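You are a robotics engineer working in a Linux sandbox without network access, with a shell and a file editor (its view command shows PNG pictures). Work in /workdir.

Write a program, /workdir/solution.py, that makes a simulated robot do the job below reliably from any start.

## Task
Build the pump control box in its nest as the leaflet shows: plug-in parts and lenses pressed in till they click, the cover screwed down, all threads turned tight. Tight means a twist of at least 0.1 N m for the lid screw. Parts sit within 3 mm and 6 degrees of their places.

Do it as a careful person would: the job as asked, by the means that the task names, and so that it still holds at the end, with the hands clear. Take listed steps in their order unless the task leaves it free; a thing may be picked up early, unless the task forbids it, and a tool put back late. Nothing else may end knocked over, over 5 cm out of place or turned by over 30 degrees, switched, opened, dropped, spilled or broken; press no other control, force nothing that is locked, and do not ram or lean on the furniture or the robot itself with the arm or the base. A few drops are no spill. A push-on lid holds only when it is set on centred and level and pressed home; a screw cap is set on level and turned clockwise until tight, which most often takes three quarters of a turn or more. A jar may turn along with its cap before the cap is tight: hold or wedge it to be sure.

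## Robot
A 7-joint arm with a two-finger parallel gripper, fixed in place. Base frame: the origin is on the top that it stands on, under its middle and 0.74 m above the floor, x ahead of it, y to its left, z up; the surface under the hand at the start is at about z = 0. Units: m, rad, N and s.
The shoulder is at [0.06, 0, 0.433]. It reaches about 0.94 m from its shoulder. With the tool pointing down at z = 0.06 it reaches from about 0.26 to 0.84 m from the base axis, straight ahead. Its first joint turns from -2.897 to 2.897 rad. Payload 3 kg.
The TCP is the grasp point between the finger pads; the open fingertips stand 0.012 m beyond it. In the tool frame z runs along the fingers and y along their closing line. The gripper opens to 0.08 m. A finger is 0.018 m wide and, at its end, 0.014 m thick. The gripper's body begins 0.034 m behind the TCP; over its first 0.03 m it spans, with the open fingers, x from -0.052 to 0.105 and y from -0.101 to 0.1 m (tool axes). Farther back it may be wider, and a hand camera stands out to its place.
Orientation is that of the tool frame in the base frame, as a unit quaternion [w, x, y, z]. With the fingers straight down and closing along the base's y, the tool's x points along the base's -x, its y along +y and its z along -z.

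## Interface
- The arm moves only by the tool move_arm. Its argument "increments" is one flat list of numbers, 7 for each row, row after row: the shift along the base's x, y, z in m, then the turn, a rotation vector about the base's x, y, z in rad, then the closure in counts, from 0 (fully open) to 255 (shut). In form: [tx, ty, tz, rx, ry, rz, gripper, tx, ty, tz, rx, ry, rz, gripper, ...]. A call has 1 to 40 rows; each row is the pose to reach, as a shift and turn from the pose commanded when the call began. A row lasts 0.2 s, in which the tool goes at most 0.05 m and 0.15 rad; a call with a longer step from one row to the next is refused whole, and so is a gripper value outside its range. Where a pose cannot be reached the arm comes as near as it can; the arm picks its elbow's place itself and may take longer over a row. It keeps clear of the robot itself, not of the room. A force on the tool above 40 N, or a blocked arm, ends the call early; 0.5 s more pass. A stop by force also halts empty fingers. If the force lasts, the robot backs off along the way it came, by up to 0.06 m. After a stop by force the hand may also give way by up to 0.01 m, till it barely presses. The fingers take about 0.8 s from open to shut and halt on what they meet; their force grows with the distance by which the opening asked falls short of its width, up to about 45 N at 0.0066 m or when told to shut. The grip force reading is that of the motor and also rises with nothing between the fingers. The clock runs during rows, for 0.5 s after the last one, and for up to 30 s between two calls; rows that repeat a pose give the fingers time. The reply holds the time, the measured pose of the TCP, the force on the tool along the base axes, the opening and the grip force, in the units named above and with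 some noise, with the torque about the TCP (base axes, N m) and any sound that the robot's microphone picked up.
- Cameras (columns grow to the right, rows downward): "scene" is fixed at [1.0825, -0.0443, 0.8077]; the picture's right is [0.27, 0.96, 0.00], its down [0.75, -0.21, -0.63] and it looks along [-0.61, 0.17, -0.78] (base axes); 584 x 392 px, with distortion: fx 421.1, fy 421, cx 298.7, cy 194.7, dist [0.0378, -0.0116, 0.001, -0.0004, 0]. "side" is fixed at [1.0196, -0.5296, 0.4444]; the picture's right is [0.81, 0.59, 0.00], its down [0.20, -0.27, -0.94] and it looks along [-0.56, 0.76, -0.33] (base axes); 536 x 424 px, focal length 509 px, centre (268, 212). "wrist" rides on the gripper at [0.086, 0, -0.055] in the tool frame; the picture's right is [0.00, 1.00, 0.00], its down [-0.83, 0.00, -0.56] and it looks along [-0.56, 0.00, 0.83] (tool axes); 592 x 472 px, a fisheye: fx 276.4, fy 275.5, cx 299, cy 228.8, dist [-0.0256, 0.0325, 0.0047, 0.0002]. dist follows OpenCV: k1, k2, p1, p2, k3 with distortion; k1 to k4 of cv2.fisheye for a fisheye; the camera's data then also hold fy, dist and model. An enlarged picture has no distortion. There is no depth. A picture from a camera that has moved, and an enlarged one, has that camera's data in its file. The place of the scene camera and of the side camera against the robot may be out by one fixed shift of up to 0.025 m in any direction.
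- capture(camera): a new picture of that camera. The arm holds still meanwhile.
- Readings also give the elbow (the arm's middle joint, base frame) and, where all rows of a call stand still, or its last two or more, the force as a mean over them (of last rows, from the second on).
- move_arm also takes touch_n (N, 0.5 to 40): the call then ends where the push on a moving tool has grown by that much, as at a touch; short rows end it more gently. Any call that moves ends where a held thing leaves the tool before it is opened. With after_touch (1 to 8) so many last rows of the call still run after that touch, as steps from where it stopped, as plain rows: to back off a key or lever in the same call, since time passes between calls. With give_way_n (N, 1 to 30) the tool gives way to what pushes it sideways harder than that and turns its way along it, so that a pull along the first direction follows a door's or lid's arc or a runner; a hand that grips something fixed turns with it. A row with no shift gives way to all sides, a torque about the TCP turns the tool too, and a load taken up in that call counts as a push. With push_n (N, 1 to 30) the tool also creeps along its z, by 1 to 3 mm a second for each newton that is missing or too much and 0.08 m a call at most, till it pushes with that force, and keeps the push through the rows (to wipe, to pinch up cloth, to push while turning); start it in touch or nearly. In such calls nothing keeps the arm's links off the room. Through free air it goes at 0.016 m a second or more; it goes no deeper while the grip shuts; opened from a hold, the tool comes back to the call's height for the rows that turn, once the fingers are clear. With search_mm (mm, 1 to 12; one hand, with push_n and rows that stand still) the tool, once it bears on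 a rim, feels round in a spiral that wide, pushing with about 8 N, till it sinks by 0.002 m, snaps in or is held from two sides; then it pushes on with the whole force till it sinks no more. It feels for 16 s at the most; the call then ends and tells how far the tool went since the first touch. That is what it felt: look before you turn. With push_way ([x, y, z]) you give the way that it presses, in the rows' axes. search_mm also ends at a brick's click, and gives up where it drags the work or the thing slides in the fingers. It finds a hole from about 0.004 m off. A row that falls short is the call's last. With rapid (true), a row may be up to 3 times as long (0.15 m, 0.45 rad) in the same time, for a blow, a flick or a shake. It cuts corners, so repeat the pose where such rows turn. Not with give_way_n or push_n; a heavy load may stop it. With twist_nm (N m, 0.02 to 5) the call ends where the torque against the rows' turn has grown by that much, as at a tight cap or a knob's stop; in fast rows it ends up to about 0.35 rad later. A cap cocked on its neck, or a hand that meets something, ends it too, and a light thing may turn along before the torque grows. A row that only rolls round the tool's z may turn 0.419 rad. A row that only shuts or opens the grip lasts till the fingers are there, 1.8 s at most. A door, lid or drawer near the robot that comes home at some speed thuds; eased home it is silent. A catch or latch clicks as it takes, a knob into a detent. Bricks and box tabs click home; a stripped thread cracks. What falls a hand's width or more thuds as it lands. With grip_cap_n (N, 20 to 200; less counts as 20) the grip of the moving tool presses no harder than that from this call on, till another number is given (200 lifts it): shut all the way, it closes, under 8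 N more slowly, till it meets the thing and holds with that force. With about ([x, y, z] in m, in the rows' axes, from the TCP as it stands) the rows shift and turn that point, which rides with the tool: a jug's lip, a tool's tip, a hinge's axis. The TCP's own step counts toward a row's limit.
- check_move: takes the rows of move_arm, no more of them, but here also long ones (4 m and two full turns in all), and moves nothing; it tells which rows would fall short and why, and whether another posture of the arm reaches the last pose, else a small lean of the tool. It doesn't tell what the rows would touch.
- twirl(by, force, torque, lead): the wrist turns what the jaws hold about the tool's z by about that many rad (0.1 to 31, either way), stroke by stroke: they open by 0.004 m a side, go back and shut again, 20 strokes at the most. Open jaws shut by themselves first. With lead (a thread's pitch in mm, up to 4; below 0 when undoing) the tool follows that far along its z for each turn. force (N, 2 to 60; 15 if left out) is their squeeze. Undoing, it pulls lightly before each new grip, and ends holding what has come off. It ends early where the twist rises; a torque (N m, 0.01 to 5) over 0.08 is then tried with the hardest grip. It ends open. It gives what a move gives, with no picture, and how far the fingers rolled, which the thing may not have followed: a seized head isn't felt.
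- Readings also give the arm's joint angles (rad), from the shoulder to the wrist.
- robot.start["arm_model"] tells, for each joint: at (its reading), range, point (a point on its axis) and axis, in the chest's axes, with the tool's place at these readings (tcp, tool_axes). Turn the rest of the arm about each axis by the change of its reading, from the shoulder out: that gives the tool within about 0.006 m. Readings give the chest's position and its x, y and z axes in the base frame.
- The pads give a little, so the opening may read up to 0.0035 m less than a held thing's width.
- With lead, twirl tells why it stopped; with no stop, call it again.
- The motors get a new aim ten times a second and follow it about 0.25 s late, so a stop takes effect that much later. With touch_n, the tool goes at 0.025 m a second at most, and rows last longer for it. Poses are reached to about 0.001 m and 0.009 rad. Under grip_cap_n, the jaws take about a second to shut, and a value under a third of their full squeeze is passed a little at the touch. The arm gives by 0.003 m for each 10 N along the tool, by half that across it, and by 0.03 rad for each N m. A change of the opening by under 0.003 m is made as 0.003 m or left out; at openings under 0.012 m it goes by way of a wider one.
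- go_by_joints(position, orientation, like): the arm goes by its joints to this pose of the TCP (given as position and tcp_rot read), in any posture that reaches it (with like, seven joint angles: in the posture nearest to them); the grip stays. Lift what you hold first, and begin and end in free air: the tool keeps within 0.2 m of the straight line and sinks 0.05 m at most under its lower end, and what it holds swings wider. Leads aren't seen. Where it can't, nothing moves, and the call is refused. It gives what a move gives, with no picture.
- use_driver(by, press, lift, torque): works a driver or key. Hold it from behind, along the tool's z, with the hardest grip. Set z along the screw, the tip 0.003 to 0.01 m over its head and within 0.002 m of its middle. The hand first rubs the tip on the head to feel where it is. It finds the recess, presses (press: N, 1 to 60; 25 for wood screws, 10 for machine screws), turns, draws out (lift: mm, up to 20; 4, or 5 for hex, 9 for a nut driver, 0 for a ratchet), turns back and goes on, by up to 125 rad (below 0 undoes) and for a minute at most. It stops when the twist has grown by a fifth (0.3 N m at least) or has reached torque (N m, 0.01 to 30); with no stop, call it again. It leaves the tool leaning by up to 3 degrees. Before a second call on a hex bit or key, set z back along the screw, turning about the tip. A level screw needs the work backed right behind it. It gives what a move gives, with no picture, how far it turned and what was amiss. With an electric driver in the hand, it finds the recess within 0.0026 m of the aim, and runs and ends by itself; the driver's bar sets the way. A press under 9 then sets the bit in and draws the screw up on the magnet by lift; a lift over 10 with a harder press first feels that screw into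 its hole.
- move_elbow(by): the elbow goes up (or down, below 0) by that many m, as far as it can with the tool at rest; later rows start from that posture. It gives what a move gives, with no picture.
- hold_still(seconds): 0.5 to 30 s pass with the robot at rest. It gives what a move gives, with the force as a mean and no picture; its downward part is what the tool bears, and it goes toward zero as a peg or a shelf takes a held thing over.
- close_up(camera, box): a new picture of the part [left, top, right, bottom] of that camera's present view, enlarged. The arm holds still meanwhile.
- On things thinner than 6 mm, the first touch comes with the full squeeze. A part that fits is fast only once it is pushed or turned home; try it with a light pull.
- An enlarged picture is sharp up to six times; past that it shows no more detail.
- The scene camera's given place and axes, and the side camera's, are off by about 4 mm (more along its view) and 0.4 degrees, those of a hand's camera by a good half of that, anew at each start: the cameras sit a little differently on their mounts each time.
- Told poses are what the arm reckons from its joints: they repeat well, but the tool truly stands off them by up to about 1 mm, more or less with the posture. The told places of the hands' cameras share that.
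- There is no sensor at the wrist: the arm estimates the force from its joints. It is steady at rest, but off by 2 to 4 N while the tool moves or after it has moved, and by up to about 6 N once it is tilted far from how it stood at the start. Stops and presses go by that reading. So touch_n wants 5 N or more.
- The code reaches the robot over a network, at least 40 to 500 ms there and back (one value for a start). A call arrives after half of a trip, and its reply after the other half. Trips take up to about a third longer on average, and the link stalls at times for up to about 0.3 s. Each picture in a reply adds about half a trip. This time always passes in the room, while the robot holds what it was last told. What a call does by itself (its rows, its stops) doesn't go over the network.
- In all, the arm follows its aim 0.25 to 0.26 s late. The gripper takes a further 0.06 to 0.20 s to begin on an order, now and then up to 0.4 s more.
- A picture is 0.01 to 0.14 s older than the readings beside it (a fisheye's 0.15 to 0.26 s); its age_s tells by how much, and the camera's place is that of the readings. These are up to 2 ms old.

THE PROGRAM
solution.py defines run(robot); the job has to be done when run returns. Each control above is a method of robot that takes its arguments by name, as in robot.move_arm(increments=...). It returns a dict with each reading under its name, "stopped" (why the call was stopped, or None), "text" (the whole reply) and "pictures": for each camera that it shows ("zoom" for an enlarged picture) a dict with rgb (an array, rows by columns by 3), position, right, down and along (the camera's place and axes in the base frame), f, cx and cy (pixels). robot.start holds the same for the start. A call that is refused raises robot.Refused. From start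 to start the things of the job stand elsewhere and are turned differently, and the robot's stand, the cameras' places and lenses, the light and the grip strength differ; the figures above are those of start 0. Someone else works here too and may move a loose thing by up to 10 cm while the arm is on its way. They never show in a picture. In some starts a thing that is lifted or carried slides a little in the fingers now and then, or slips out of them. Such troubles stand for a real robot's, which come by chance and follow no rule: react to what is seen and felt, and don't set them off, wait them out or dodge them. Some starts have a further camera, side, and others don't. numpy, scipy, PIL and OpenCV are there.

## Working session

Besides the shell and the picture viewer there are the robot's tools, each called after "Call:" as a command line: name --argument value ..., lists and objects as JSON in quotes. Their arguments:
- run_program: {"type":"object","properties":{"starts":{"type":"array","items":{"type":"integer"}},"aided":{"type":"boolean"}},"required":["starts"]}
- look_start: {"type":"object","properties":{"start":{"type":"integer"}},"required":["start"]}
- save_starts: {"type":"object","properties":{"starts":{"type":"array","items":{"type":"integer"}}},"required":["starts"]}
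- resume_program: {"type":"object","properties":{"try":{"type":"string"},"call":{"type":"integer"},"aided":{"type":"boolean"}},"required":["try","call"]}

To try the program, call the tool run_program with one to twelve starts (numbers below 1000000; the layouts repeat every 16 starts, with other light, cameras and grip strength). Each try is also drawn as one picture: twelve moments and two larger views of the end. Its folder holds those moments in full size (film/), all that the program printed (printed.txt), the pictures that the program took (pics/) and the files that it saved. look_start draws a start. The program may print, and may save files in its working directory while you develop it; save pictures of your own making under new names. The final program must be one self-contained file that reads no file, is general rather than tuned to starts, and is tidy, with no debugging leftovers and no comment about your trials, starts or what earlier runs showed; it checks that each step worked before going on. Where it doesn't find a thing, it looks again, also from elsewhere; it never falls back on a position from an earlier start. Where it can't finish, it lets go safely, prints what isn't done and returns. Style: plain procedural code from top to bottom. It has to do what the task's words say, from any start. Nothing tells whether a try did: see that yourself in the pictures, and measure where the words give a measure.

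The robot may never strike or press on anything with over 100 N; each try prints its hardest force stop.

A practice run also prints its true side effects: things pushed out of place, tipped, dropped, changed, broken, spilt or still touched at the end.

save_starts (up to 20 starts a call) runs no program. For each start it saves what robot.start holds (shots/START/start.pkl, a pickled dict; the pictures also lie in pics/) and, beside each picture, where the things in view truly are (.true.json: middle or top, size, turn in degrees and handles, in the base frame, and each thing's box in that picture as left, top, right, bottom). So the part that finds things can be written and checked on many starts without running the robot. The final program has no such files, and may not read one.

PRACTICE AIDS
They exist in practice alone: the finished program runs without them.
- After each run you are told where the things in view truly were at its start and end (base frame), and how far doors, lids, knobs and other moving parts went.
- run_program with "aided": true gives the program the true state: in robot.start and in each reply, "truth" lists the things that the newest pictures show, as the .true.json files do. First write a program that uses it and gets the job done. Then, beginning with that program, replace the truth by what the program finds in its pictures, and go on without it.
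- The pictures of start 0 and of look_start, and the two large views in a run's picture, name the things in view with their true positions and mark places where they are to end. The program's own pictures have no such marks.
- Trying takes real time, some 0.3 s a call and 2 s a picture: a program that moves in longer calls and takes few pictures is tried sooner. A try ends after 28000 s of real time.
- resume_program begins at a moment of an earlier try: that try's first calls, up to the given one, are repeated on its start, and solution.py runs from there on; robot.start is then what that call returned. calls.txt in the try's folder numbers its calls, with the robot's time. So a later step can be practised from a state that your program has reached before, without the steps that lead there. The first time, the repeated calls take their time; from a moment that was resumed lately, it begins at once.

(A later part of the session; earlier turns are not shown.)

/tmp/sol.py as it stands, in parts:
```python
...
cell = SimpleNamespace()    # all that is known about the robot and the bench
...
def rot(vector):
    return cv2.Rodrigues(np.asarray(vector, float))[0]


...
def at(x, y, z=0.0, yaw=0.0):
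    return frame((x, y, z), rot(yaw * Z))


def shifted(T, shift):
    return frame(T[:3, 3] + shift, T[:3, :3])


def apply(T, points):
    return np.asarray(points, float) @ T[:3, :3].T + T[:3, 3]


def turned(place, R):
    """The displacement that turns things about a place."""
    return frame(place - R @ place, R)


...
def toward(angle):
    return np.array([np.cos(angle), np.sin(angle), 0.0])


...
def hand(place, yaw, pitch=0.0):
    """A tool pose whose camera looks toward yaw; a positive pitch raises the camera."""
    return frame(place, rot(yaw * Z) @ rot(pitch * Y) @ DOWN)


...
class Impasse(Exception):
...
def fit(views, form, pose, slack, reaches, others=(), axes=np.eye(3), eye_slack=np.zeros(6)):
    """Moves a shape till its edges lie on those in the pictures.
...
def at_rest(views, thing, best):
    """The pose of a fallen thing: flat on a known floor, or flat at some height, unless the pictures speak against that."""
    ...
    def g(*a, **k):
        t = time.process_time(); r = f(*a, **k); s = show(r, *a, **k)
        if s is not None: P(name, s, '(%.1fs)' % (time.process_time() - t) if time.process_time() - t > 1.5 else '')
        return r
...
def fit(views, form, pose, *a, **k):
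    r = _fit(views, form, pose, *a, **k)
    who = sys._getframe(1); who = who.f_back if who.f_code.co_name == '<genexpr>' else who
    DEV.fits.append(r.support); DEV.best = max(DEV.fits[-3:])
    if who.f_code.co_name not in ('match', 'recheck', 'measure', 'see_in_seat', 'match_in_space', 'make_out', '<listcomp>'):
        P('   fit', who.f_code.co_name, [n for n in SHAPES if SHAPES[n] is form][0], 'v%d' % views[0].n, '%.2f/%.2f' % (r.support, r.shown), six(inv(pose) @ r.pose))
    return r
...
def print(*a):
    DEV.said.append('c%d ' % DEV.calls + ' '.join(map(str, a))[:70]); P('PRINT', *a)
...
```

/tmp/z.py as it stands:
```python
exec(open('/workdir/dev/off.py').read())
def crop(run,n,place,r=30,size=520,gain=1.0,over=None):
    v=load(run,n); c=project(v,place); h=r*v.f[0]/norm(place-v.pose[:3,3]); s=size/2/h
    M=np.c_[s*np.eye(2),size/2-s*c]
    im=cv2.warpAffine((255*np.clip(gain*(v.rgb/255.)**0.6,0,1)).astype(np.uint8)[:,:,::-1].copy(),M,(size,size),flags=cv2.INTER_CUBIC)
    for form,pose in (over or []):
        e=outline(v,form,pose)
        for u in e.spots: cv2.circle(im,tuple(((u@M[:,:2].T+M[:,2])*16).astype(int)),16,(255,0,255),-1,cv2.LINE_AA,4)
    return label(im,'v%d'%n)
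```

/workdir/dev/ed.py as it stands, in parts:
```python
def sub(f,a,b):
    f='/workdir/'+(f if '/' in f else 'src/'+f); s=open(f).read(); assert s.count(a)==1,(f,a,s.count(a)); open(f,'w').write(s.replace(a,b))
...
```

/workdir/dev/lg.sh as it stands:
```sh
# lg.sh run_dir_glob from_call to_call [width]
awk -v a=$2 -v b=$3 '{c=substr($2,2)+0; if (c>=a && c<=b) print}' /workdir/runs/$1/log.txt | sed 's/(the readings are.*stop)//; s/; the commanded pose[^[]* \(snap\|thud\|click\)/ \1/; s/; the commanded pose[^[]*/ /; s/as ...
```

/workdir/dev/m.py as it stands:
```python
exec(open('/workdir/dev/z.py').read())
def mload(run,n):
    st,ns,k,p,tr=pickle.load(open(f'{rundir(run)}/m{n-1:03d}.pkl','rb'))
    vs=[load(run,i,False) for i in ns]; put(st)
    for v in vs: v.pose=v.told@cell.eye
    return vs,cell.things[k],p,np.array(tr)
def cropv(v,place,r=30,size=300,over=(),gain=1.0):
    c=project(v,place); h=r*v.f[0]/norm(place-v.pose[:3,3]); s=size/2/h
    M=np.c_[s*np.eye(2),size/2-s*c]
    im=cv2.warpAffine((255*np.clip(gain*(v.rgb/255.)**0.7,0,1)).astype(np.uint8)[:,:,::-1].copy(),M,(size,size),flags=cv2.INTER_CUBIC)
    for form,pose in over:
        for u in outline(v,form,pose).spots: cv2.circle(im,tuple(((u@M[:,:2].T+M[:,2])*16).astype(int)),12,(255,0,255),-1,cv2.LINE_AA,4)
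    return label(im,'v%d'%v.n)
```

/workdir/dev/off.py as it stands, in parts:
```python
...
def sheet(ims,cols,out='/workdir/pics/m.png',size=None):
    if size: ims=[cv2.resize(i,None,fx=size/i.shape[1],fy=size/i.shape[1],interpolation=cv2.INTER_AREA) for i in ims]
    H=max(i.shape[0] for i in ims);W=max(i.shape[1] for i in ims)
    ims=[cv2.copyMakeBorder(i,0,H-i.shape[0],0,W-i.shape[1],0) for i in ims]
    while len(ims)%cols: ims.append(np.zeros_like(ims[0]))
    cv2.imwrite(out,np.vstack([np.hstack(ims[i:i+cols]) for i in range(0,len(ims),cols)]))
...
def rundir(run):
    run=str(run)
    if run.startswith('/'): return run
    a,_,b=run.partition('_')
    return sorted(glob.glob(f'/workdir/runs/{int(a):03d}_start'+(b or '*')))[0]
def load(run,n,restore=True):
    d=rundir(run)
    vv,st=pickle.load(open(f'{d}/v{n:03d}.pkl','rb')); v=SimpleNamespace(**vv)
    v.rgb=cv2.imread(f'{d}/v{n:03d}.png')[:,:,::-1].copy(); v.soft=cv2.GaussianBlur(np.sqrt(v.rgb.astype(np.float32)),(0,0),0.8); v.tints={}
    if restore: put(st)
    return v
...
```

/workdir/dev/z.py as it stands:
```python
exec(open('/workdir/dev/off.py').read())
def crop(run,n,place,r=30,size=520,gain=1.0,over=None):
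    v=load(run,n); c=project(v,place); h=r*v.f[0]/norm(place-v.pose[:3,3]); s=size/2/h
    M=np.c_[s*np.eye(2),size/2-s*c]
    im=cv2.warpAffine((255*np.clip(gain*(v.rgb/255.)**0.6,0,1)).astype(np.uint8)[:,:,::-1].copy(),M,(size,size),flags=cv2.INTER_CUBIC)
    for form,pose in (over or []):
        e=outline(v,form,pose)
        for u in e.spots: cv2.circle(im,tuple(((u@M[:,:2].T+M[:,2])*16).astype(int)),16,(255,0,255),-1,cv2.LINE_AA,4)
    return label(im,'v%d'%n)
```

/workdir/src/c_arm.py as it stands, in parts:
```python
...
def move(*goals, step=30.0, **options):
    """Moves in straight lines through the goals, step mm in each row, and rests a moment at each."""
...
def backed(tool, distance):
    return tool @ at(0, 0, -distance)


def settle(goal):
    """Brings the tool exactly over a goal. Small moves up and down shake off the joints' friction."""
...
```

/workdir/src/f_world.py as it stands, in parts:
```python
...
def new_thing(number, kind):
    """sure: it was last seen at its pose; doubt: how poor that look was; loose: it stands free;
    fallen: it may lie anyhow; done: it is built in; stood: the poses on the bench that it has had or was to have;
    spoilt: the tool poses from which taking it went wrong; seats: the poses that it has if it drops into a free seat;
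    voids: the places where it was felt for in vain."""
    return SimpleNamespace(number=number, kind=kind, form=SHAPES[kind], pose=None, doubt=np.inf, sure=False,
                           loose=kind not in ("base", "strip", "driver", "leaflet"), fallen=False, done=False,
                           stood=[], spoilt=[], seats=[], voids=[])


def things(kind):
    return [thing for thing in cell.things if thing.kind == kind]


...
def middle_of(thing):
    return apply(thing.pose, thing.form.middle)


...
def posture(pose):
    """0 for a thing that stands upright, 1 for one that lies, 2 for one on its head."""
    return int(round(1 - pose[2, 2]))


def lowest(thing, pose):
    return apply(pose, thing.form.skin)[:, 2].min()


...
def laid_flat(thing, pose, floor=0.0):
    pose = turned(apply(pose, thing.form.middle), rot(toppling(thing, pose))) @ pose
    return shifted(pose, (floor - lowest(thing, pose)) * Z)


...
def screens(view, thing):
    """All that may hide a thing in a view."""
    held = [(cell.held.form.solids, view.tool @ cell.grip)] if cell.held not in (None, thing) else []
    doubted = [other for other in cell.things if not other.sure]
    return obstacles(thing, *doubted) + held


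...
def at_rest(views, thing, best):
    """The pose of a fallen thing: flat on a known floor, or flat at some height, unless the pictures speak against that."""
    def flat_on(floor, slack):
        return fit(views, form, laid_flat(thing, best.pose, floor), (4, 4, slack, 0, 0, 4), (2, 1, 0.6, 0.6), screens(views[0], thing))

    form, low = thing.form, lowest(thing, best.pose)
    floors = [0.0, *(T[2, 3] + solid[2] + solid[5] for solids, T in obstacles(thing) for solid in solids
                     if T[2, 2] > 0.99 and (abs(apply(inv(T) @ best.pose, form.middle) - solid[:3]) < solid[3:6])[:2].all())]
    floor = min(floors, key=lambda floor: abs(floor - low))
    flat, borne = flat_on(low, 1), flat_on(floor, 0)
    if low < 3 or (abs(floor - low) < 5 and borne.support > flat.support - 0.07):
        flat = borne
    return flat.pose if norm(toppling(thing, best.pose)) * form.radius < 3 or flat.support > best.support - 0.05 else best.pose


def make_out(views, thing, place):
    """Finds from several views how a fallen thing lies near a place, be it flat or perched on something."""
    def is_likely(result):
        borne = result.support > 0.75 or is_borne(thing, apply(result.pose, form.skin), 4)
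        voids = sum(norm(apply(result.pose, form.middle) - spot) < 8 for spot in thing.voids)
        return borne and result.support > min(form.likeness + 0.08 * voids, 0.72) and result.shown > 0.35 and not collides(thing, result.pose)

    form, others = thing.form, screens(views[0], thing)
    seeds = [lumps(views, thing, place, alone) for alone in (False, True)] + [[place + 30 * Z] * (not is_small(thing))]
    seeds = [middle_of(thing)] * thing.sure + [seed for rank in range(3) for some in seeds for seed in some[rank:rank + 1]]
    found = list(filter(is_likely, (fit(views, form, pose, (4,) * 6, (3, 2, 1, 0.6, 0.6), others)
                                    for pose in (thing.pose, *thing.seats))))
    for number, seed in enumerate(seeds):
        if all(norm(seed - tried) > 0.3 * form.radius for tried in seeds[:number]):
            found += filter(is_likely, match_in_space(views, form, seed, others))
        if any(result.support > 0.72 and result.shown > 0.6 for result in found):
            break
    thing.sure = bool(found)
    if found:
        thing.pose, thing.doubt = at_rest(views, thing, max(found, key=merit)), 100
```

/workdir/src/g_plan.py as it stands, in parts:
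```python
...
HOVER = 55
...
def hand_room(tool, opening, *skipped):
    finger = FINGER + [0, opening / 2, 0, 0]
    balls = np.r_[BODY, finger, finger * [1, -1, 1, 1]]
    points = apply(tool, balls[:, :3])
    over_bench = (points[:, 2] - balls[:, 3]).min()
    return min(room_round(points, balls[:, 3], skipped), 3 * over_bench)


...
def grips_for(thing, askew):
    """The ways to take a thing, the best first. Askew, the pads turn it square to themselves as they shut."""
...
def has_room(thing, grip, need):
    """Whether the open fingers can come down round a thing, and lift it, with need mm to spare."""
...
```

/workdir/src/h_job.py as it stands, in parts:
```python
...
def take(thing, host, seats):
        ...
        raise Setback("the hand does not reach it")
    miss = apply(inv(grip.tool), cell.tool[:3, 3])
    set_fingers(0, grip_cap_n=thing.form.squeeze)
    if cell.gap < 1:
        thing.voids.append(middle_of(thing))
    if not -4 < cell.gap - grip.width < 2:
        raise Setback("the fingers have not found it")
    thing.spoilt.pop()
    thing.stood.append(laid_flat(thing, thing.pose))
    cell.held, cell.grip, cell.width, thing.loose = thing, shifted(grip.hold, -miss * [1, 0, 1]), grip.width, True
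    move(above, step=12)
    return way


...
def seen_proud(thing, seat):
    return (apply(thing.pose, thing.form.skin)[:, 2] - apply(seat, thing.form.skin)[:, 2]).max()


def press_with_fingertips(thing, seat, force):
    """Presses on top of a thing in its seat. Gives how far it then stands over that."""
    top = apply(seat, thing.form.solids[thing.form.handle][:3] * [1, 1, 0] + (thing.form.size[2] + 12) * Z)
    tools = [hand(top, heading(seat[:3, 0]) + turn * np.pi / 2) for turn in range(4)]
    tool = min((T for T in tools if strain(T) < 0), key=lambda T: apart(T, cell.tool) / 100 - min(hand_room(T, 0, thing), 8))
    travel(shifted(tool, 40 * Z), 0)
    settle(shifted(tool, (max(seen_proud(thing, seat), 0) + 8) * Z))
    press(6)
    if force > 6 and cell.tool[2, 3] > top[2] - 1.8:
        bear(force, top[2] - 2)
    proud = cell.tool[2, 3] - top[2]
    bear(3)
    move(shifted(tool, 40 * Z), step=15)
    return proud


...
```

View /workdir/pics/m.png

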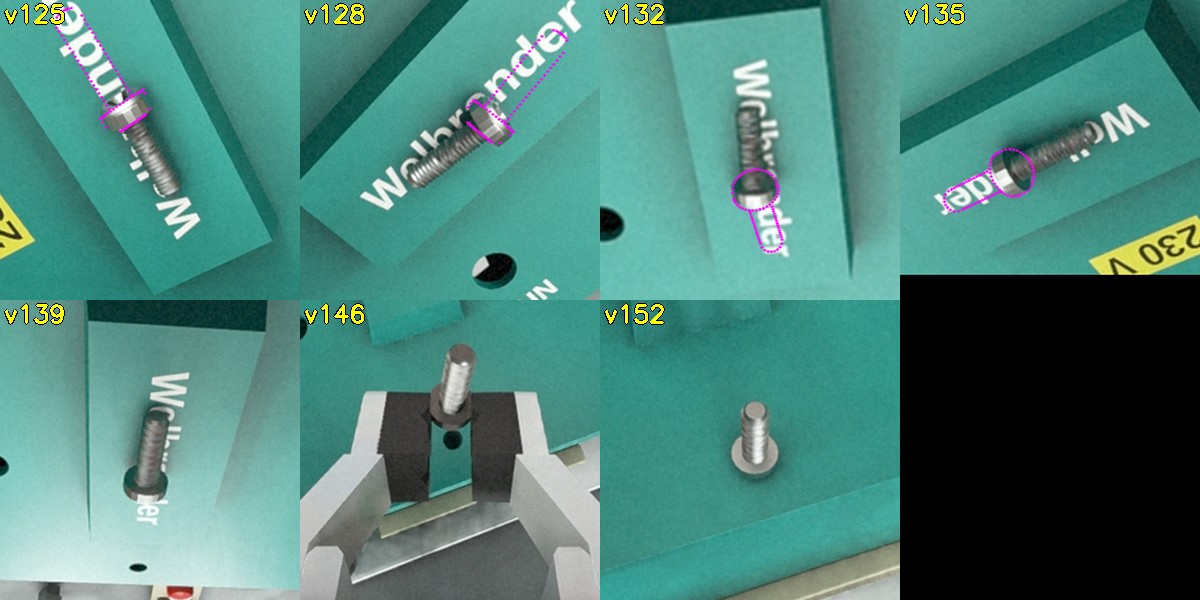

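```bash
cd /workdir; for s in 57 61 62 63 64 65 66 68 69 72 73; do echo == $s; sh dev/lg.sh 043_start$s 100 1400 150 | grep "make_out screw\|PRINT\|DROP\|====\|drag_free\|grip screw" | sed 's/\[[0-9, ]*\] at/at/; s/make_out screw/MO/; s/ yaw.*open [0-9]*//; s/grip screw at/G/' | awk '{k=$0; sub(/^c[0-9]* /,"",k); if (k!=p) print; p=k}' | head -${N:-17}; done | cut -c1-130
```

```text
== 57
c104 PRINT cover: row 6: the held thing left the tool 
c150 ==== screw real 399
c150 G [717.5 298.8 4. -0.2] P0>0 
c154 G [715. 300.7 4. -0.4] P0>0 
c159 DROP screw travel [460. 272. 120.]
c162 PRINT screw: dropped
c177 MO at [416. 269. 0.] [444.2 270.4 95. ] P1 tilt 0 0.73/1.00 true [[444.0, 270.0, 94.0]] (16s)
c177 G [455.8 273. 93.2 -47. ] final True short 8 P1>0 
c291 ==== screw real 694
c291 G [762.5 298.7 4. -0.2] P0>0 
c294 G [759.9 300. 4. -0.3] P0>0 
c298 DROP screw lift [760. 301. 70.]
c301 PRINT screw: dropped
c318 MO at [761. 300. 0.] NONE true [[536.0, 265.0, 66.0]] (29s)
c330 MO at [811. 264. -0.] NONE true [[536.0, 265.0, 66.0]] (52s)
c346 MO at [631. 265. -0.] NONE true [[536.0, 265.0, 66.0]] (51s)
c349 MO at [811. 444. -0.] NONE true [[536.0, 265.0, 66.0]] (0s)
== 61
c129 ==== screw real 347
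c129 G [716.7 299.2 4. -0.1] P0>0 
c132 G [712. 300.6 4. 0.1] P0>0 
c137 DROP screw travel [471. 276. 118.]
c140 PRINT screw: dropped
c155 MO at [428. 272. 0.] NONE true [[472.0, 275.0, 102.0]] (44s)
c169 MO at [450. 265. 0.] [471.3 275.2 102.9] P0 tilt 0 0.69/1.00 true [[472.0, 275.0, 102.0]] (49s)
c169 G [471.3 275.2 90.9 20.7] P0>0 
c288 ==== screw real 1012
c288 G [761.7 299.2 4. -0.1] P0>0 
c291 G [758.9 299.8 4. -0.1] P0>0 
c296 DROP screw travel [672. 288. 92.]
c299 PRINT screw: dropped
c316 MO at [629. 281. 0.] NONE true [[364.0, 266.0, 66.0]] (46s)
c331 MO at [630. 265. 0.] [666.5 270.6 4.4] P1 tilt 0 0.31/0.75 true [[364.0, 266.0, 66.0]] (50s)
c331 PRINT screw: there is no room to take it
c347 MO at [667. 271. 0.] NONE true [[364.0, 266.0, 66.0]] (35s)
== 62
c101 G [ 646. -222.9 4. -45. ] P0>0 
c106 DROP screw travel [467. -77. 127.]
c109 PRINT screw: dropped
c124 MO at [433. -49. 0.] [456.1 -69.9 102.5] P0 tilt 0 0.67/1.00 true [[457.0, -69.0, 102.0]] (21s)
c124 G [456.1 -69.9 90.5 28.6] P0>0 
c235 ==== screw real 629
c235 G [ 678.6 -257.6 4. -45.1] P0>0 
c239 G [ 677.5 -256. 4. -45.3] P0>0 
c243 DROP screw lift [ 678. -255. 70.]
c246 PRINT screw: dropped
c263 MO at [ 678. -256. 0.] [ 639.2 -212.9 12.4] P1 tilt 0 0.48/0.67 true [[374.0, 0.0, 66.0]] (46s)
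c263 G [ 630.8 -221.4 10.7 -38.9] askew True final False short 0 P1>1 (4.8s)
c266 G [ 630.8 -221.4 10.7 -38.9] askew True final False short 0 P1>1 (5.0s)
c269 PRINT screw: the fingers have not found it
c286 MO at [ 639. -213. 0.] NONE true [[374.0, 0.0, 66.0]] (57s)
c299 MO at [ 562. -188. -0.] [ 556.1 -184.2 25.8] P0 tilt 36 0.46/0.68 true [[374.0, 0.0, 66.0]] (52s)
c299 G [ 552.6 -178.1 16. 1.9] askew True final False short 0 P0>1 
== 63
c103 DROP screw travel [ 613. -205. 92.]
c106 PRINT screw: dropped
c122 MO at [ 579. -177. 0.] [ 612.2 -206.2 10.6] P1 tilt 26 0.57/0.85 true [[613.0, -207.0, 8.0]] (37s)
c122 G [ 603.4 -198.9 14.1 71.3] askew True final False short 0 P1>1 
c148 MO at [ 360. -260. 0.] [ 359.2 -259.6 4.4] P1 tilt 0 0.47/1.00 true [[360.0, -260.0, 4.0]] (48s)
c148 G [ 349.4 -253. 2.6 55.7] final True short 8 P1>0 (2.9s)
c151 G [ 351.7 -250.8 2.6 50.2] final True short 8 P1>0 (1.6s)
c262 ==== screw real 825
c262 G [ 752.6 -325.6 4. -44.6] P0>0 
c265 G [ 747.8 -324.6 4. -44.6] P0>0 
c269 DROP screw lift [ 748. -325. 70.]
c272 PRINT screw: dropped
c288 MO at [ 748. -325. 0.] NONE true [[566.0, -192.0, 66.0]] (53s)
c300 MO at [ 758. -387. -0.] NONE true [[566.0, -192.0, 66.0]] (32s)
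c315 MO at [ 632. -259. -0.] [ 613.8 -264.3 4.5] P1 tilt 0 0.33/0.87 true [[566.0, -192.0, 66.0]] (52s)
c315 PRINT screw: there is no room to take it
c329 MO at [ 614. -264. 0.] [ 616.1 -263.2 10.2] P1 tilt 30 0.44/0.68 true [[566.0, -192.0, 66.0]] (35s)
== 64
c100 DROP screw seat [365. 268. 125.]
c106 PRINT screw: it has left the fingers
c121 MO at [364. 265. 0.] [364.4 274.7 78.8] P1 tilt 0 0.63/1.00 true [[365.0, 274.0, 78.0]] (41s)
c121 G [363.8 262.9 77. -2. ] final True short 8 P1>0 (1.7s)
c124 G [363.8 262.9 77. -2. ] final True short 8 P1>0 (1.8s)
c240 ==== screw real 676
c240 G [762.8 298.5 4. -0.3] P0>0 
c243 G [758.4 300.2 4. -1.1] P0>0 
c248 DROP screw travel [458. 278. 122.]
c251 PRINT screw: dropped
c267 MO at [414. 272. 0.] [453.1 296.9 78.8] P1 tilt 0 0.65/0.99 true [[536.0, 265.0, 66.0]] (48s)
c273 drag_free [473.8 309.1 77. 43.8] (4.5s)
c287 MO at [463. 314. 0.] [456.6 304. 77. ] P1 tilt 0 0.58/0.97 true [[536.0, 265.0, 66.0]] (47s)
c293 drag_free [484. 307.7 75.2 46.3] (4.0s)
c306 MO at [474. 314. 0.] [466. 304.5 78.7] P1 tilt 0 0.62/1.00 true [[536.0, 265.0, 66.0]] (49s)
c306 G [474.1 295.8 77. 37.5] final True short 8 P1>0 
c315 drag_free [ 474.7 323.3 77. -140.6] (2.9s)
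== 65
c103 DROP screw seat [448. -71. 125.]
c109 PRINT screw: it has left the fingers
c124 MO at [445. -70. 0.] [331.2 -62.2 4.5] P1 tilt 0 0.60/1.00 true [[331.0, -63.0, 4.0]] (47s)
c130 drag_free [312.3 -87.3 2.7 -40. ] (3.3s)
c142 MO at [321. -79. 0.] [320. -77.3 4.4] P1 tilt 0 0.50/1.00 true [[320.0, -78.0, 4.0]] (57s)
c148 drag_free [ 301.2 -102.5 2.6 131.5] (3.4s)
c161 MO at [310. -95. 0.] [309.3 -90.1 4.4] P1 tilt 0 0.66/1.00 true [[309.0, -91.0, 4.0]] (51s)
c161 G [299.1 -96.1 2.6 -44.4] final False short 0 P1>1 (2.4s)
c164 G [299.1 -96.1 2.6 -44.4] final False short 0 P1>1 (2.2s)
c186 MO at [ 333. -232. 0.] [ 332.1 -231.7 4.4] P1 tilt 0 0.66/1.00 true [[332.0, -232.0, 4.0]] (48s)
c186 G [ 322.7 -224.5 2.7 39.5] final True short 8 P1>0 
c303 ==== screw real 1535
c303 G [ 750.4 -326.2 4. -45.1] P0>0 
c306 G [ 748.8 -323.9 4. -45.2] P0>0 
c310 DROP screw lift [ 749. -324. 72.]
c313 PRINT screw: dropped
c330 MO at [ 749. -324. 0.] [ 747.5 -319.4 18.5] P1 tilt 0 0.44/1.00 true [[445.0, -70.0, 66.0]] (22s)
== 66
c101 PRINT screw: dropped
c116 MO at [715. 300. 0.] NONE true [[716.0, 301.0, 16.0]] (47s)
c130 MO at [630. 265. 0.] [720.4 300.3 17. ] P0 tilt 22 0.68/0.75 true [[716.0, 301.0, 16.0]] (61s)
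c130 G [723.9 297.4 5.9 2.2] askew True final False short 0 P0>1 
c156 MO at [521. 70. 0.] [518.8 70.3 4.4] P1 tilt 0 0.51/1.00 true [[519.0, 72.0, 4.0]] (51s)
c156 G [507. 70.4 2.6 -5.2] final True short 8 P1>0 (1.6s)
c159 G [507.3 73.6 2.6 -4.3] final True short 8 P1>0 (1.6s)
c324 ==== screw real 1468
c324 G [762.4 299.3 4. 0. ] P0>0 
c327 G [759.6 299.4 4. -0.1] P0>0 
c333 DROP screw travel [650. 283. 98.]
c336 PRINT screw: dropped
c353 MO at [607. 277. 0.] [633.5 265.9 4.4] P1 tilt 0 0.55/0.94 true [[364.0, 266.0, 66.0]] (46s)
c360 drag_free [649.1 267.6 2.6 8.2] (3.1s)
c374 MO at [651. 256. 0.] NONE true [[364.0, 266.0, 66.0]] (37s)
c388 MO at [630. 265. 0.] [662.9 199.7 4.5] P1 tilt 0 0.43/0.93 true [[364.0, 266.0, 66.0]] (44s)
c396 drag_free [684. 221.1 2.7 -34.2] (4.4s)
== 68
c101 DROP screw seat [360. 260. 125.]
c107 PRINT screw: it has left the fingers
c122 MO at [363. 265. 0.] [359.9 258.1 86.3] P0 tilt 0 0.62/1.00 true [[360.0, 257.0, 86.0]] (52s)
c122 G [359.9 258.1 74.3 1.2] P0>0 
c242 ==== screw real 730
c242 G [761.5 300.7 4. 0.1] P0>0 
c246 G [759.9 300.9 4. 0.2] P0>0 
c252 DROP screw seat [535. 265. 125.]
c258 PRINT screw: it has left the fingers
c274 MO at [535. 265. 0.] [539.9 266. 73.9] P0 tilt 22 0.70/0.72 true [[364.0, 265.0, 66.0]] (49s)
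c274 G [542.1 262.1 62.8 9.9] askew True final False short 0 P0>0 
c281 PRINT screw: row 5: the held thing left the tool 
c296 MO at [539. 266. 0.] NONE true [[367.0, 265.0, 67.0]] (44s)
c309 MO at [449. 266. -0.] [478.6 202.3 81.6] P1 tilt 0 0.46/0.83 true [[367.0, 265.0, 67.0]] (47s)
c309 G [490.5 202.2 79.8 -10.5] final True short 8 P1>0 
c316 PRINT screw: the fingers have not found it
c332 MO at [479. 202. 0.] [542.1 269.7 81.7] P0 tilt 0 0.57/0.66 true [[368.0, 265.0, 67.0]] (32s)
== 69
c101 DROP screw seat [363. 263. 125.]
c107 PRINT screw: it has left the fingers
c122 MO at [363. 265. 0.] [357.5 252.3 78.6] P1 tilt 0 0.63/1.00 true [[359.0, 253.0, 78.0]] (50s)
c128 drag_free [338.3 264.2 76.8 -3.6] (4.4s)
c141 MO at [337. 252. 0.] [314.5 203.3 4.5] P1 tilt 0 0.59/1.00 true [[316.0, 204.0, 4.0]] (57s)
c141 PRINT screw: there is no room to take it
c155 MO at [315. 203. 0.] [314.1 203.2 4.5] P1 tilt 0 0.56/1.00 true [[316.0, 204.0, 4.0]] (58s)
c155 PRINT screw: there is no room to take it
c169 MO at [314. 203. 0.] [314.3 203.2 4.4] P1 tilt 0 0.59/1.00 true [[316.0, 204.0, 4.0]] (58s)
c169 PRINT screw: there is no room to take it
c183 MO at [314. 203. 0.] [312.9 203.6 4.5] P1 tilt 0 0.56/1.00 true [[316.0, 204.0, 4.0]] (39s)
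c183 PRINT screw: there is no room to take it
c197 MO at [313. 204. 0.] [314.4 203.3 4.5] P1 tilt 0 0.56/1.00 true [[316.0, 204.0, 4.0]] (41s)
c197 PRINT screw: there is no room to take it
c210 MO at [314. 203. 0.] [315.1 197.1 12.1] P2 tilt 19 0.45/1.00 true [[316.0, 204.0, 4.0]] (44s)
c210 G [ 318.5 198.9 23.5 -134.5] askew True final False short 0 P2>2 (2.7s)
c214 G [ 323.4 203.2 23.5 -132.3] askew True final False short 0 P2>2 (2.6s)
== 72
c100 PRINT screw: it has left the fingers
c115 MO at [445. -72. 0.] [445.7 -70.7 74.5] P0 tilt 33 0.66/0.74 true [[442.0, -67.0, 72.0]] (43s)
c115 G [450.2 -75.5 64.5 17.3] askew True final False short 0 P0>1 
c142 MO at [ 301. -266. 0.] [ 300.7 -264.7 4.5] P1 tilt 0 0.56/1.00 true [[299.0, -265.0, 4.0]] (42s)
c142 G [ 292.9 -255.7 2.7 31.8] final True short 8 P1>0 (2.3s)
c145 G [ 292.9 -255.7 2.7 31.8] final True short 8 P1>0 (1.9s)
c171 PRINT screw: it is not in its seat
c186 MO at [ 567. -192. 0.] NONE true [[571.0, -201.0, 17.0]] (50s)
c201 MO at [ 506. -132. 0.] NONE true [[571.0, -201.0, 17.0]] (37s)
c216 MO at [ 633. -259. 0.] NONE true [[571.0, -201.0, 17.0]] (47s)
c229 MO at [633. -4. 0.] NONE true [[571.0, -201.0, 17.0]] (19s)
c241 MO at [ 379. -259. 0.] NONE true [[571.0, -201.0, 17.0]] (33s)
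c255 MO at [ 761. -131. 0.] NONE true [[571.0, -201.0, 17.0]] (19s)
c269 MO at [ 506. -386. 0.] NONE true [[571.0, -201.0, 17.0]] (24s)
c269 PRINT GAVE UP screw not found
c270 ==== screw real 2300
c270 G [ 751.8 -328.6 4. -45. ] final True short 4 P0>0 
== 73
c101 PRINT cover: the hand has met something hard
c155 ==== screw real 457
c155 G [716.4 297.7 4. -0.2] P0>0 
c158 G [714. 299.6 4. -0.3] P0>0 
c163 DROP screw travel [454. 274. 121.]
c166 PRINT screw: dropped
c181 MO at [410. 270. 0.] [450.4 335.6 78.9] P1 tilt 0 0.71/0.82 true [[451.0, 336.0, 78.0]] (9s)
c181 G [455.9 346.1 77.1 -24.3] final True short 8 P1>0 
c337 ==== screw real 761
c337 G [761.4 297.5 4. -0.2] P0>0 
c340 G [759.3 299.5 4. 0. ] P0>0 
c345 DROP screw travel [537. 277. 112.]
c348 PRINT screw: dropped
c364 MO at [493. 274. 0.] [514.4 277.8 78.9] P1 tilt 0 0.69/1.00 true [[536.0, 265.0, 66.0]] (52s)
c364 G [526.2 276.1 77.1 47.5] final False short 0 P1>1 (3.5s)
c367 G [526.2 276.1 77.1 47.5] final False short 0 P1>1 (3.2s)
c392 MO at [519. 70. 0.] [516.7 68.9 4.5] P1 tilt 0 0.68/1.00 true [[536.0, 265.0, 66.0]] (9s)
```

```bash
cd /workdir; for d in runs/0[2-4]*_start*; do if ! grep -q "DROP\|JOB" $d/log.txt 2>/dev/null; then grep -h "PRINT.*\(left the\)" $d/log.txt 2>/dev/null | sed "s|^|$d |"; fi; done | awk '{print $1, $3, $5, $6, $7,$8,$9,$10}' | cut -c6-80; cat > /tmp/q.py <<'E'
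exec(open('/workdir/dev/m.py').read())
ims=[]
for run,n in (('43_57',318),('43_62',263),('43_63',288),('43_65',330)):
    vs,t,p,tr=mload(run,n)
    ims+=[cropv(v,p+10*Z,85,380) for v in vs[:3]]
sheet(ims,3)
E
python3 /tmp/q.py
```

```text
028_start13 c157 board: stopped in row 7: the
033_start17 c503 screw: stopped in row 2: the
033_start21 c133 board: stopped in row 6: the
033_start22 c89 grommet: stopped in row 3: the
037_start22 c175 grommet: it has left the fingers
038_start34 c175 relay: stopped in row 5: the
038_start35 c224 capacitor: stopped in row 6: the
038_start39 c190 capacitor: stopped in row 6: the
038_start40 c135 board: stopped in row 5: the
038_start40 c160 board: stopped in row 4: the
038_start40 c304 fuse: stopped in row 6: the
038_start44 c379 cover: stopped in row 6: the
040_start61 c65 grommet: stopped in row 5: the
040_start61 c405 fuse: stopped in row 14: the
040_start62 c205 relay: stopped in row 8: the
040_start63 c257 capacitor: stopped in row 5: the
040_start66 c333 motor plug: stopped in row 6:
040_start69 c162 relay: stopped in row 6: the
040_start69 c310 fuse: stopped in row 6: the
040_start70 c64 grommet: stopped in row 6: the
042_start85 c191 capacitor: stopped in row 5: the
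042_start85 c390 motor plug: stopped in row 5:
042_start86 c440 screw: stopped in row 15: the
042_start87 c109 grommet: stopped in row 16: the
042_start87 c133 grommet: stopped in row 3: the
042_start87 c212 grommet: stopped in row 6: the
042_start87 c404 grommet: stopped in row 22: the
042_start87 c426 grommet: stopped in row 6: the
042_start87 c528 board: stopped in row 5: the
042_start90 c118 grommet: stopped in row 5: the
042_start90 c553 capacitor: stopped in row 5: the
042_start92 c288 fuse: stopped in row 6: the
042_start93 c188 relay: stopped in row 7: the
044_start41 c82 cover: stopped in row 6: the
```

View /workdir/pics/m.png

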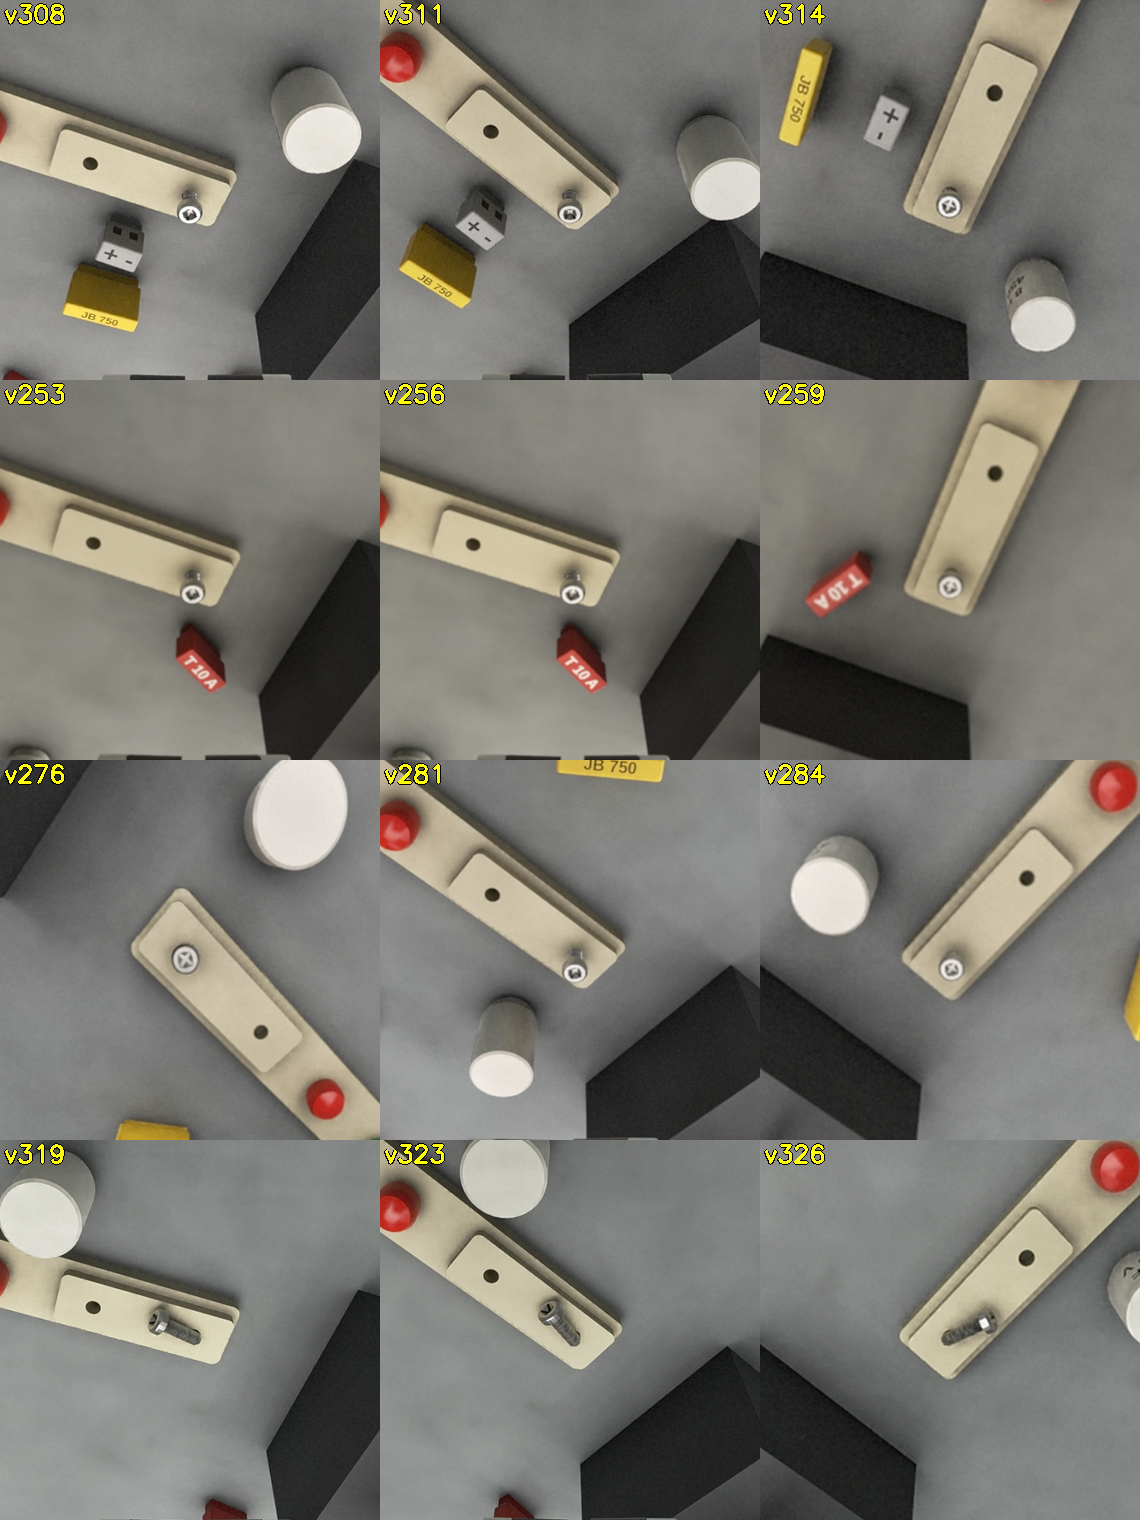

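```bash
cd /workdir; cat > /tmp/e.py <<'E'
exec(open('/workdir/dev/ed.py').read())
sub('f_world.py','''seats: the poses that it has if it drops into a free seat;''','''seats: the poses that it has if it drops back or into a free seat;''')
sub('h_job.py','''    thing.stood.append(laid_flat(thing, thing.pose))
''','''    thing.stood.append(laid_flat(thing, thing.pose))
    thing.seats.append(thing.pose)
''')
sub('f_world.py','''    found = list(filter(is_likely, (fit(views, form, pose, (4,) * 6, (3, 2, 1, 0.6, 0.6), others)
                                    for pose in (thing.pose, *thing.seats))))
''','''    found = likely_near([thing.pose, *thing.seats])
''')
sub('f_world.py','''    form, others = thing.form, screens(views[0], thing)
    seeds = [lumps''','''    def likely_near(poses):
        return list(filter(is_likely, (fit(views, form, pose, (4,) * 6, (3, 2, 1, 0.6, 0.6), others) for pose in poses)))

    form, others = thing.form, screens(views[0], thing)
    seeds = [lumps''')
sub('f_world.py','''    thing.sure = bool(found)
    if found:
''','''    if found and thing.kind == "screw":
        pose = max(found, key=merit).pose
        head = apply(pose, form.solids[0, :3])
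        found += likely_near(turned(head, rot(turn * Z)) @ pose for turn in np.arange(1, 24) * np.pi / 12)
    thing.sure = bool(found)
    if found:
''')
sub('h_job.py','''    settle(shifted(tool, (max(seen_proud(thing, seat), 0) + 8) * Z))
''','''    near = shifted(tool, (max(seen_proud(thing, seat), 0) + 8) * Z)
    move(near, step=5, touch_n=10)
    settle(near)
''')
E
python3 /tmp/e.py; cat > /tmp/q.py <<'E'
exec(open('/workdir/dev/m.py').read())
from multiprocessing import Pool
def job(a):
    run,n,home=a
    vs,t,p,tr=mload(run,n)
    if home: t.seats=t.seats+[at(*t.stood[-1][:2,3],4)]
    t0=time.time(); make_out(vs,t,p)
    s=fit(vs,t.form,t.pose,(0.01,)*6,(0.6,),screens(vs[0],t)) if t.sure else None
    return f'{run} {n} '+(f'{middle_of(t).round(1)} P{posture(t.pose)} {s.support:.2f}/{s.shown:.2f}' if t.sure else 'NONE')+f' true {tr.tolist()} {time.time()-t0:.0f}s'
jobs=[('43_60',136,0),('43_57',318,1),('43_62',263,1),('43_63',288,1),('43_65',330,1),('43_66',116,1),('43_61',155,0),('43_61',331,0),('43_63',315,0),('43_66',388,0),('43_68',296,0),('43_72',186,0),('43_69',210,0),('43_60',405,0)]
for r in Pool(7).map(job,jobs): print(r)
E
nproc; OMP_NUM_THREADS=1 python3 /tmp/q.py
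```

```text
2
43_60 136 [444.9 263.1  95. ] P1 0.70/1.00 true [[444.0, 263.0, 94.0]] 139s
43_57 318 [761.3 297.   17.1] P0 0.73/0.75 true [[536.0, 265.0, 66.0]] 41s
43_62 263 [ 678.3 -260.9   17.6] P0 0.72/0.78 true [[374.0, 0.0, 66.0]] 127s
43_63 288 [ 751.1 -322.8   15.7] P0 0.76/0.86 true [[566.0, -192.0, 66.0]] 39s
43_65 330 [ 747.5 -319.4   18.5] P1 0.44/1.00 true [[445.0, -70.0, 66.0]] 85s
43_66 116 [715.9 306.5  15.4] P0 0.64/0.72 true [[716.0, 301.0, 16.0]] 148s
43_61 155 NONE true [[472.0, 275.0, 102.0]] 132s
43_61 331 [666.5 270.6   4.4] P1 0.31/0.75 true [[364.0, 266.0, 66.0]] 141s
43_63 315 [ 613.8 -264.3    4.5] P1 0.33/0.87 true [[566.0, -192.0, 66.0]] 142s
43_66 388 [664.1 200.5   4.5] P1 0.45/0.94 true [[364.0, 266.0, 66.0]] 130s
43_68 296 NONE true [[367.0, 265.0, 67.0]] 88s
43_72 186 NONE true [[571.0, -201.0, 17.0]] 86s
43_69 210 [315.1 197.1  12.1] P2 0.45/1.00 true [[316.0, 204.0, 4.0]] 87s
43_60 405 [535.6 265.2  70.2] P0 0.79/0.69 true [[535.0, 265.0, 86.0]] 31s
```

```bash
cd /workdir; cat > /tmp/q.py <<'E'
exec(open('/workdir/dev/m.py').read())
ims=[]
for run,n in (('43_62',263),('43_66',116)):
    vs,t,p,tr=mload(run,n)
    home=at(*t.stood[-1][:2,3],4); o=screens(vs[0],t)
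    r=fit(vs,t.form,home,(4,)*6,(3,2,1,.6,.6),o); print(run,home[:3,3],r.pose[:3,3],r.pose[:3,2],r.support,r.shown)
    q=at_rest(vs,t,r); print(q[:3,3],q[:3,2])
    ims+=[cropv(v,p+14*Z,25,250,[(t.form,q)]) for v in vs[:4]]
for run,n,pl in (('43_61',331,(666,270,4)),('43_63',315,(614,-264,4)),('43_72',186,(571,-201,17)),('43_61',155,(472,275,102))):
    vs,t,p,tr=mload(run,n)
    ims+=[cropv(v,np.array(pl,float),45,250) for v in (vs+vs)[:4]]
sheet(ims,4)
E
python3 /tmp/q.py
```

```text
43_62 [ 677.51 -256.      4.  ] [ 679.03 -249.91    4.2 ] [-0.04 -0.3   0.95] 0.5738341525786871 0.7346098324626411
[ 679.03 -249.91    4.2 ] [-0.04 -0.3   0.95]
43_66 [715.49 300.51   4.  ] [722.88 304.84   3.54] [-0.32 -0.15  0.93] 0.491240485773329 0.7553263934606216
[722.88 304.84   3.54] [-0.32 -0.15  0.93]
```

View /workdir/pics/m.png

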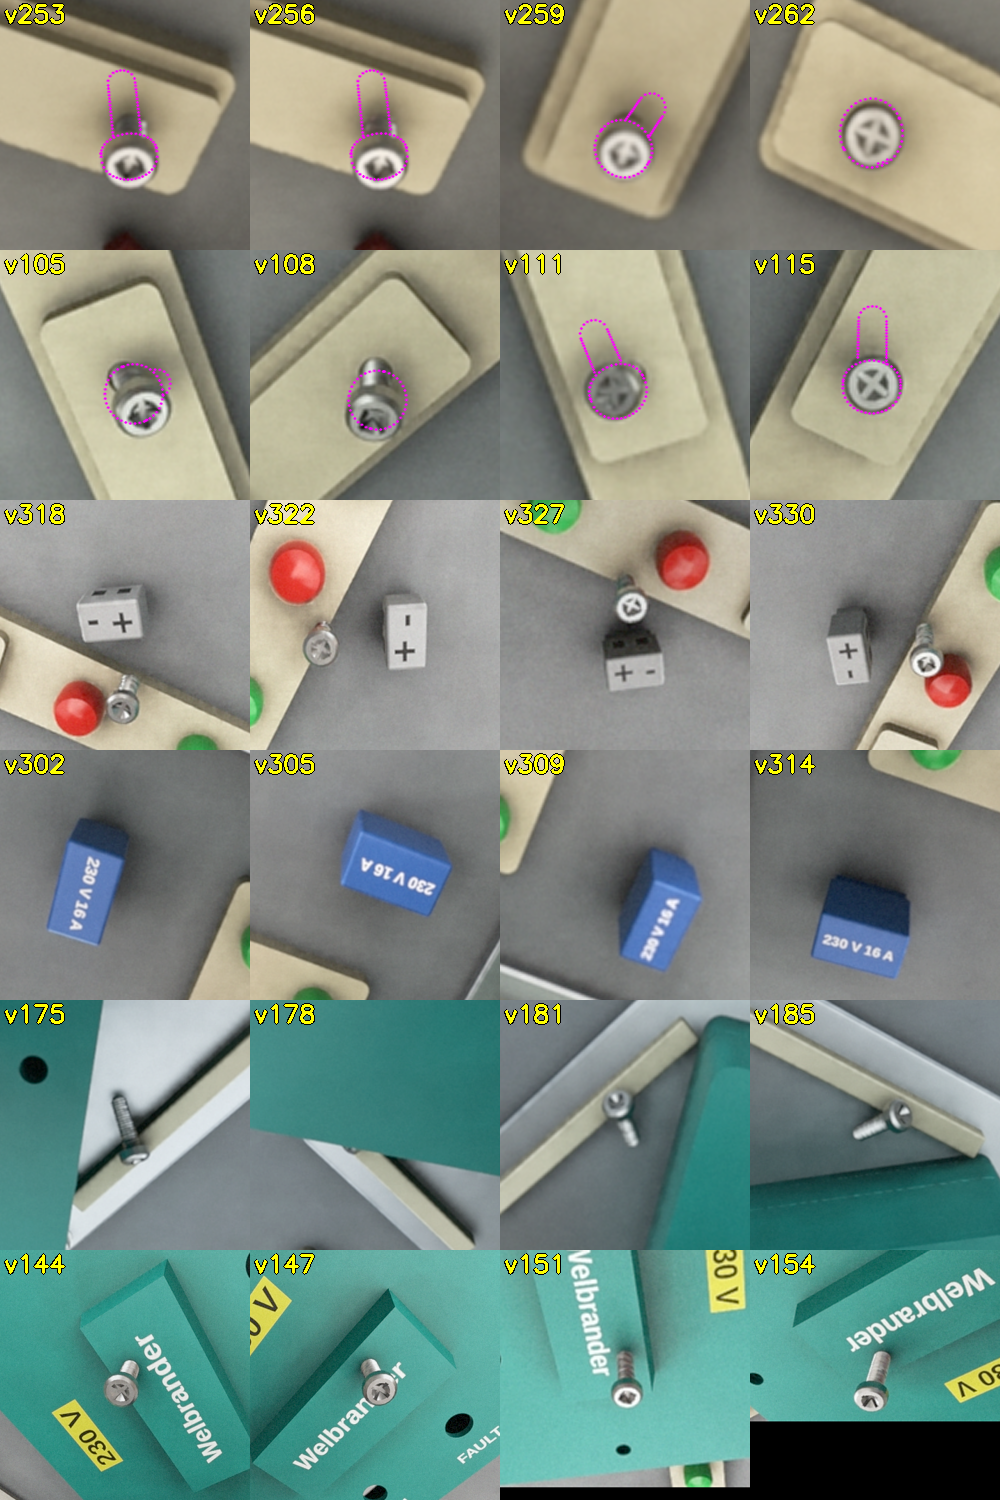

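```bash
cd /workdir; cat > /tmp/e.py <<'E'
exec(open('/workdir/dev/ed.py').read())
sub('f_world.py','''    """The pose of a fallen thing: flat on a known floor, or flat at some height, unless the pictures speak against that."""
''','''    """The pose of a fallen thing: flat on a known floor, or flat at some height, unless the pictures speak against that.

    A screw that has its head over a hole, at the right height, stands in that hole.
    """
''')
sub('f_world.py','''    form, low = thing.form, lowest(thing, best.pose)
''','''    form, low = thing.form, lowest(thing, best.pose)
    if thing.kind == "screw" and posture(best.pose) == 0:
        for seat in thing.seats:
            if norm(apply(seat, form.solids[0, :3]) - apply(best.pose, form.solids[0, :3])) < 3.5:
                return seat
''')
E
python3 /tmp/e.py; cat > /tmp/d.py <<'E'
exec(open('/workdir/dev/m.py').read())
for run,n in (('43_69',155),('43_69',122),('43_64',267),('43_65',124)):
    vs,thing,p,tr=mload(run,n)
    nxt=min(int(f[-7:-4]) for f in glob.glob(rundir(run)+'/v???.pkl') if int(f[-7:-4])>=n)
    load(run,nxt); thing=cell.things[thing.number]; print(run,middle_of(thing),thing.sure)
    points, angles = apply(thing.pose, thing.form.skin), np.arange(24) * np.pi / 12
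    top = points[points[:, 2] > points[:, 2].max() - 1].mean(0); o=[]
    for yaw in angles:
        for pitch in (0,.3,-.3,.5,-.5,.7,-.7,1.0):
            for aside in (0,7,-7) if pitch==0 else (0,):
                tool = backed(hand(top+aside*toward(yaw) + 9 * abs(np.sin(pitch)) * Z, yaw, pitch), 12)
                poses=[shifted(tool,40*Z),tool]; e=max(map(strain,poses)); r=min(hand_room(T,0,thing) for T in poses)
                if e<0 and r>1.5: o.append((round(np.degrees(yaw)),pitch,aside,round(r,1),round(e,2)))
    print(len(o),o[:14])
E
python3 /tmp/d.py 2>&1 | sed 's/np.float64//g'
```

```text
43_69 [314.08 203.21   4.46] False
0 []
43_69 [337.46 252.34  78.55] False
140 [(0, 0, 0, (11.4), (-0.3)), (0, 0, 7, (11.1), (-0.3)), (0, 0, -7, (14.8), (-0.3)), (0, 0.3, 0, (11.5), (-0.57)), (0, -0.3, 0, (16.7), (-0.08)), (0, 0.5, 0, (11.7), (-0.77)), (0, 0.7, 0, (7.0), (-0.98)), (15, 0, 0, (11.1), (-0.3)), (15, 0, 7, (11.1), (-0.3)), (15, 0, -7, (12.7), (-0.3)), (15, 0.3, 0, (11.1), (-0.7)), (15, -0.3, 0, (15.6), (-0.01)), (15, 0.5, 0, (11.1), (-0.96)), (15, 0.7, 0, (7.0), (-1.22))]
43_64 [463.1  314.2   78.78] False
153 [(0, 0, 0, (11.1), (-0.61)), (0, 0, 7, (11.1), (-0.62)), (0, 0, -7, (11.1), (-0.6)), (0, 0.3, 0, (11.1), (-0.89)), (0, -0.3, 0, (11.1), (-0.09)), (0, 0.5, 0, (11.1), (-0.91)), (0, 0.7, 0, (11.1), (-0.71)), (0, 1.0, 0, (1.8), (-0.42)), (15, 0, 0, (11.1), (-0.61)), (15, 0, 7, (11.1), (-0.63)), (15, 0, -7, (11.1), (-0.6)), (15, 0.3, 0, (11.1), (-1.02)), (15, -0.3, 0, (11.1), (-0.16)), (15, 0.5, 0, (11.1), (-0.84))]
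43_65 [321.21 -79.47   4.49] False
7 [(120, 0, 0, (3.4), (-0.06)), (120, 0, -7, (5.2), (-0.07)), (300, 0, 0, (3.4), (-0.06)), (300, 0, 7, (5.2), (-0.07)), (315, 0, 7, (3.0), (-0.08)), (330, 0, 7, (3.7), (-0.08)), (345, 0, 7, (1.9), (-0.08))]
```

```bash
cd /workdir; cat > /tmp/d.py <<'E'
exec(open('/workdir/dev/m.py').read())
for run,n in (('43_69',122),('43_64',287),('43_66',353)):
    vs,thing,p,tr=mload(run,n); make_out(vs,thing,p); print(run,middle_of(thing),lowest(thing,thing.pose),things('cover')[0].pose[:3,3], thing.pose[:3,2])
    for askew in (False,True):
        gs=grips_for(thing,askew)
        rooms=np.array([min(hand_room(backed(g.tool,b),g.span+7,thing) for b in (0,12,30,HOVER)) for g in gs[:400]])
        print(len(gs), np.sort(rooms)[::-1][:8], sum(has_room(thing,g,1.5) for g in gs[:400]))
E
python3 /tmp/d.py 2>&1 | sed 's/np.float64//g'
```

```text
43_69 [357.48 252.35  78.53] 74.1 [448.59 264.85  32.1 ] [-0.07 -0.99  0.15]
264 [1.5 1.5 1.5 1.5 1.5 1.5 1.5 1.5] 12
536 [1.5 1.5 1.5 1.5 1.5 1.5 1.5 1.5] 20
43_64 [456.62 304.03  76.96] 72.49961219189123 [449.83 265.46  32.3 ] [-0.84  0.53  0.15]
536 [-0.3 -0.3 -0.3 -0.3 -0.3 -0.3 -0.3 -0.3] 0
1098 [-0.3 -0.3 -0.3 -0.3 -0.3 -0.3 -0.3 -0.3] 0
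43_66 [633.5  265.89   4.4 ] 0.0 [450.42 266.13  32.2 ] [ 0.14 -0.98  0.15]
330 [-13.23 -13.23 -13.23 -13.23 -13.23 -13.23 -13.23 -13.23] 0
682 [ -8.43  -8.43  -9.56  -9.56  -9.56  -9.56 -11.48 -11.48] 0
```

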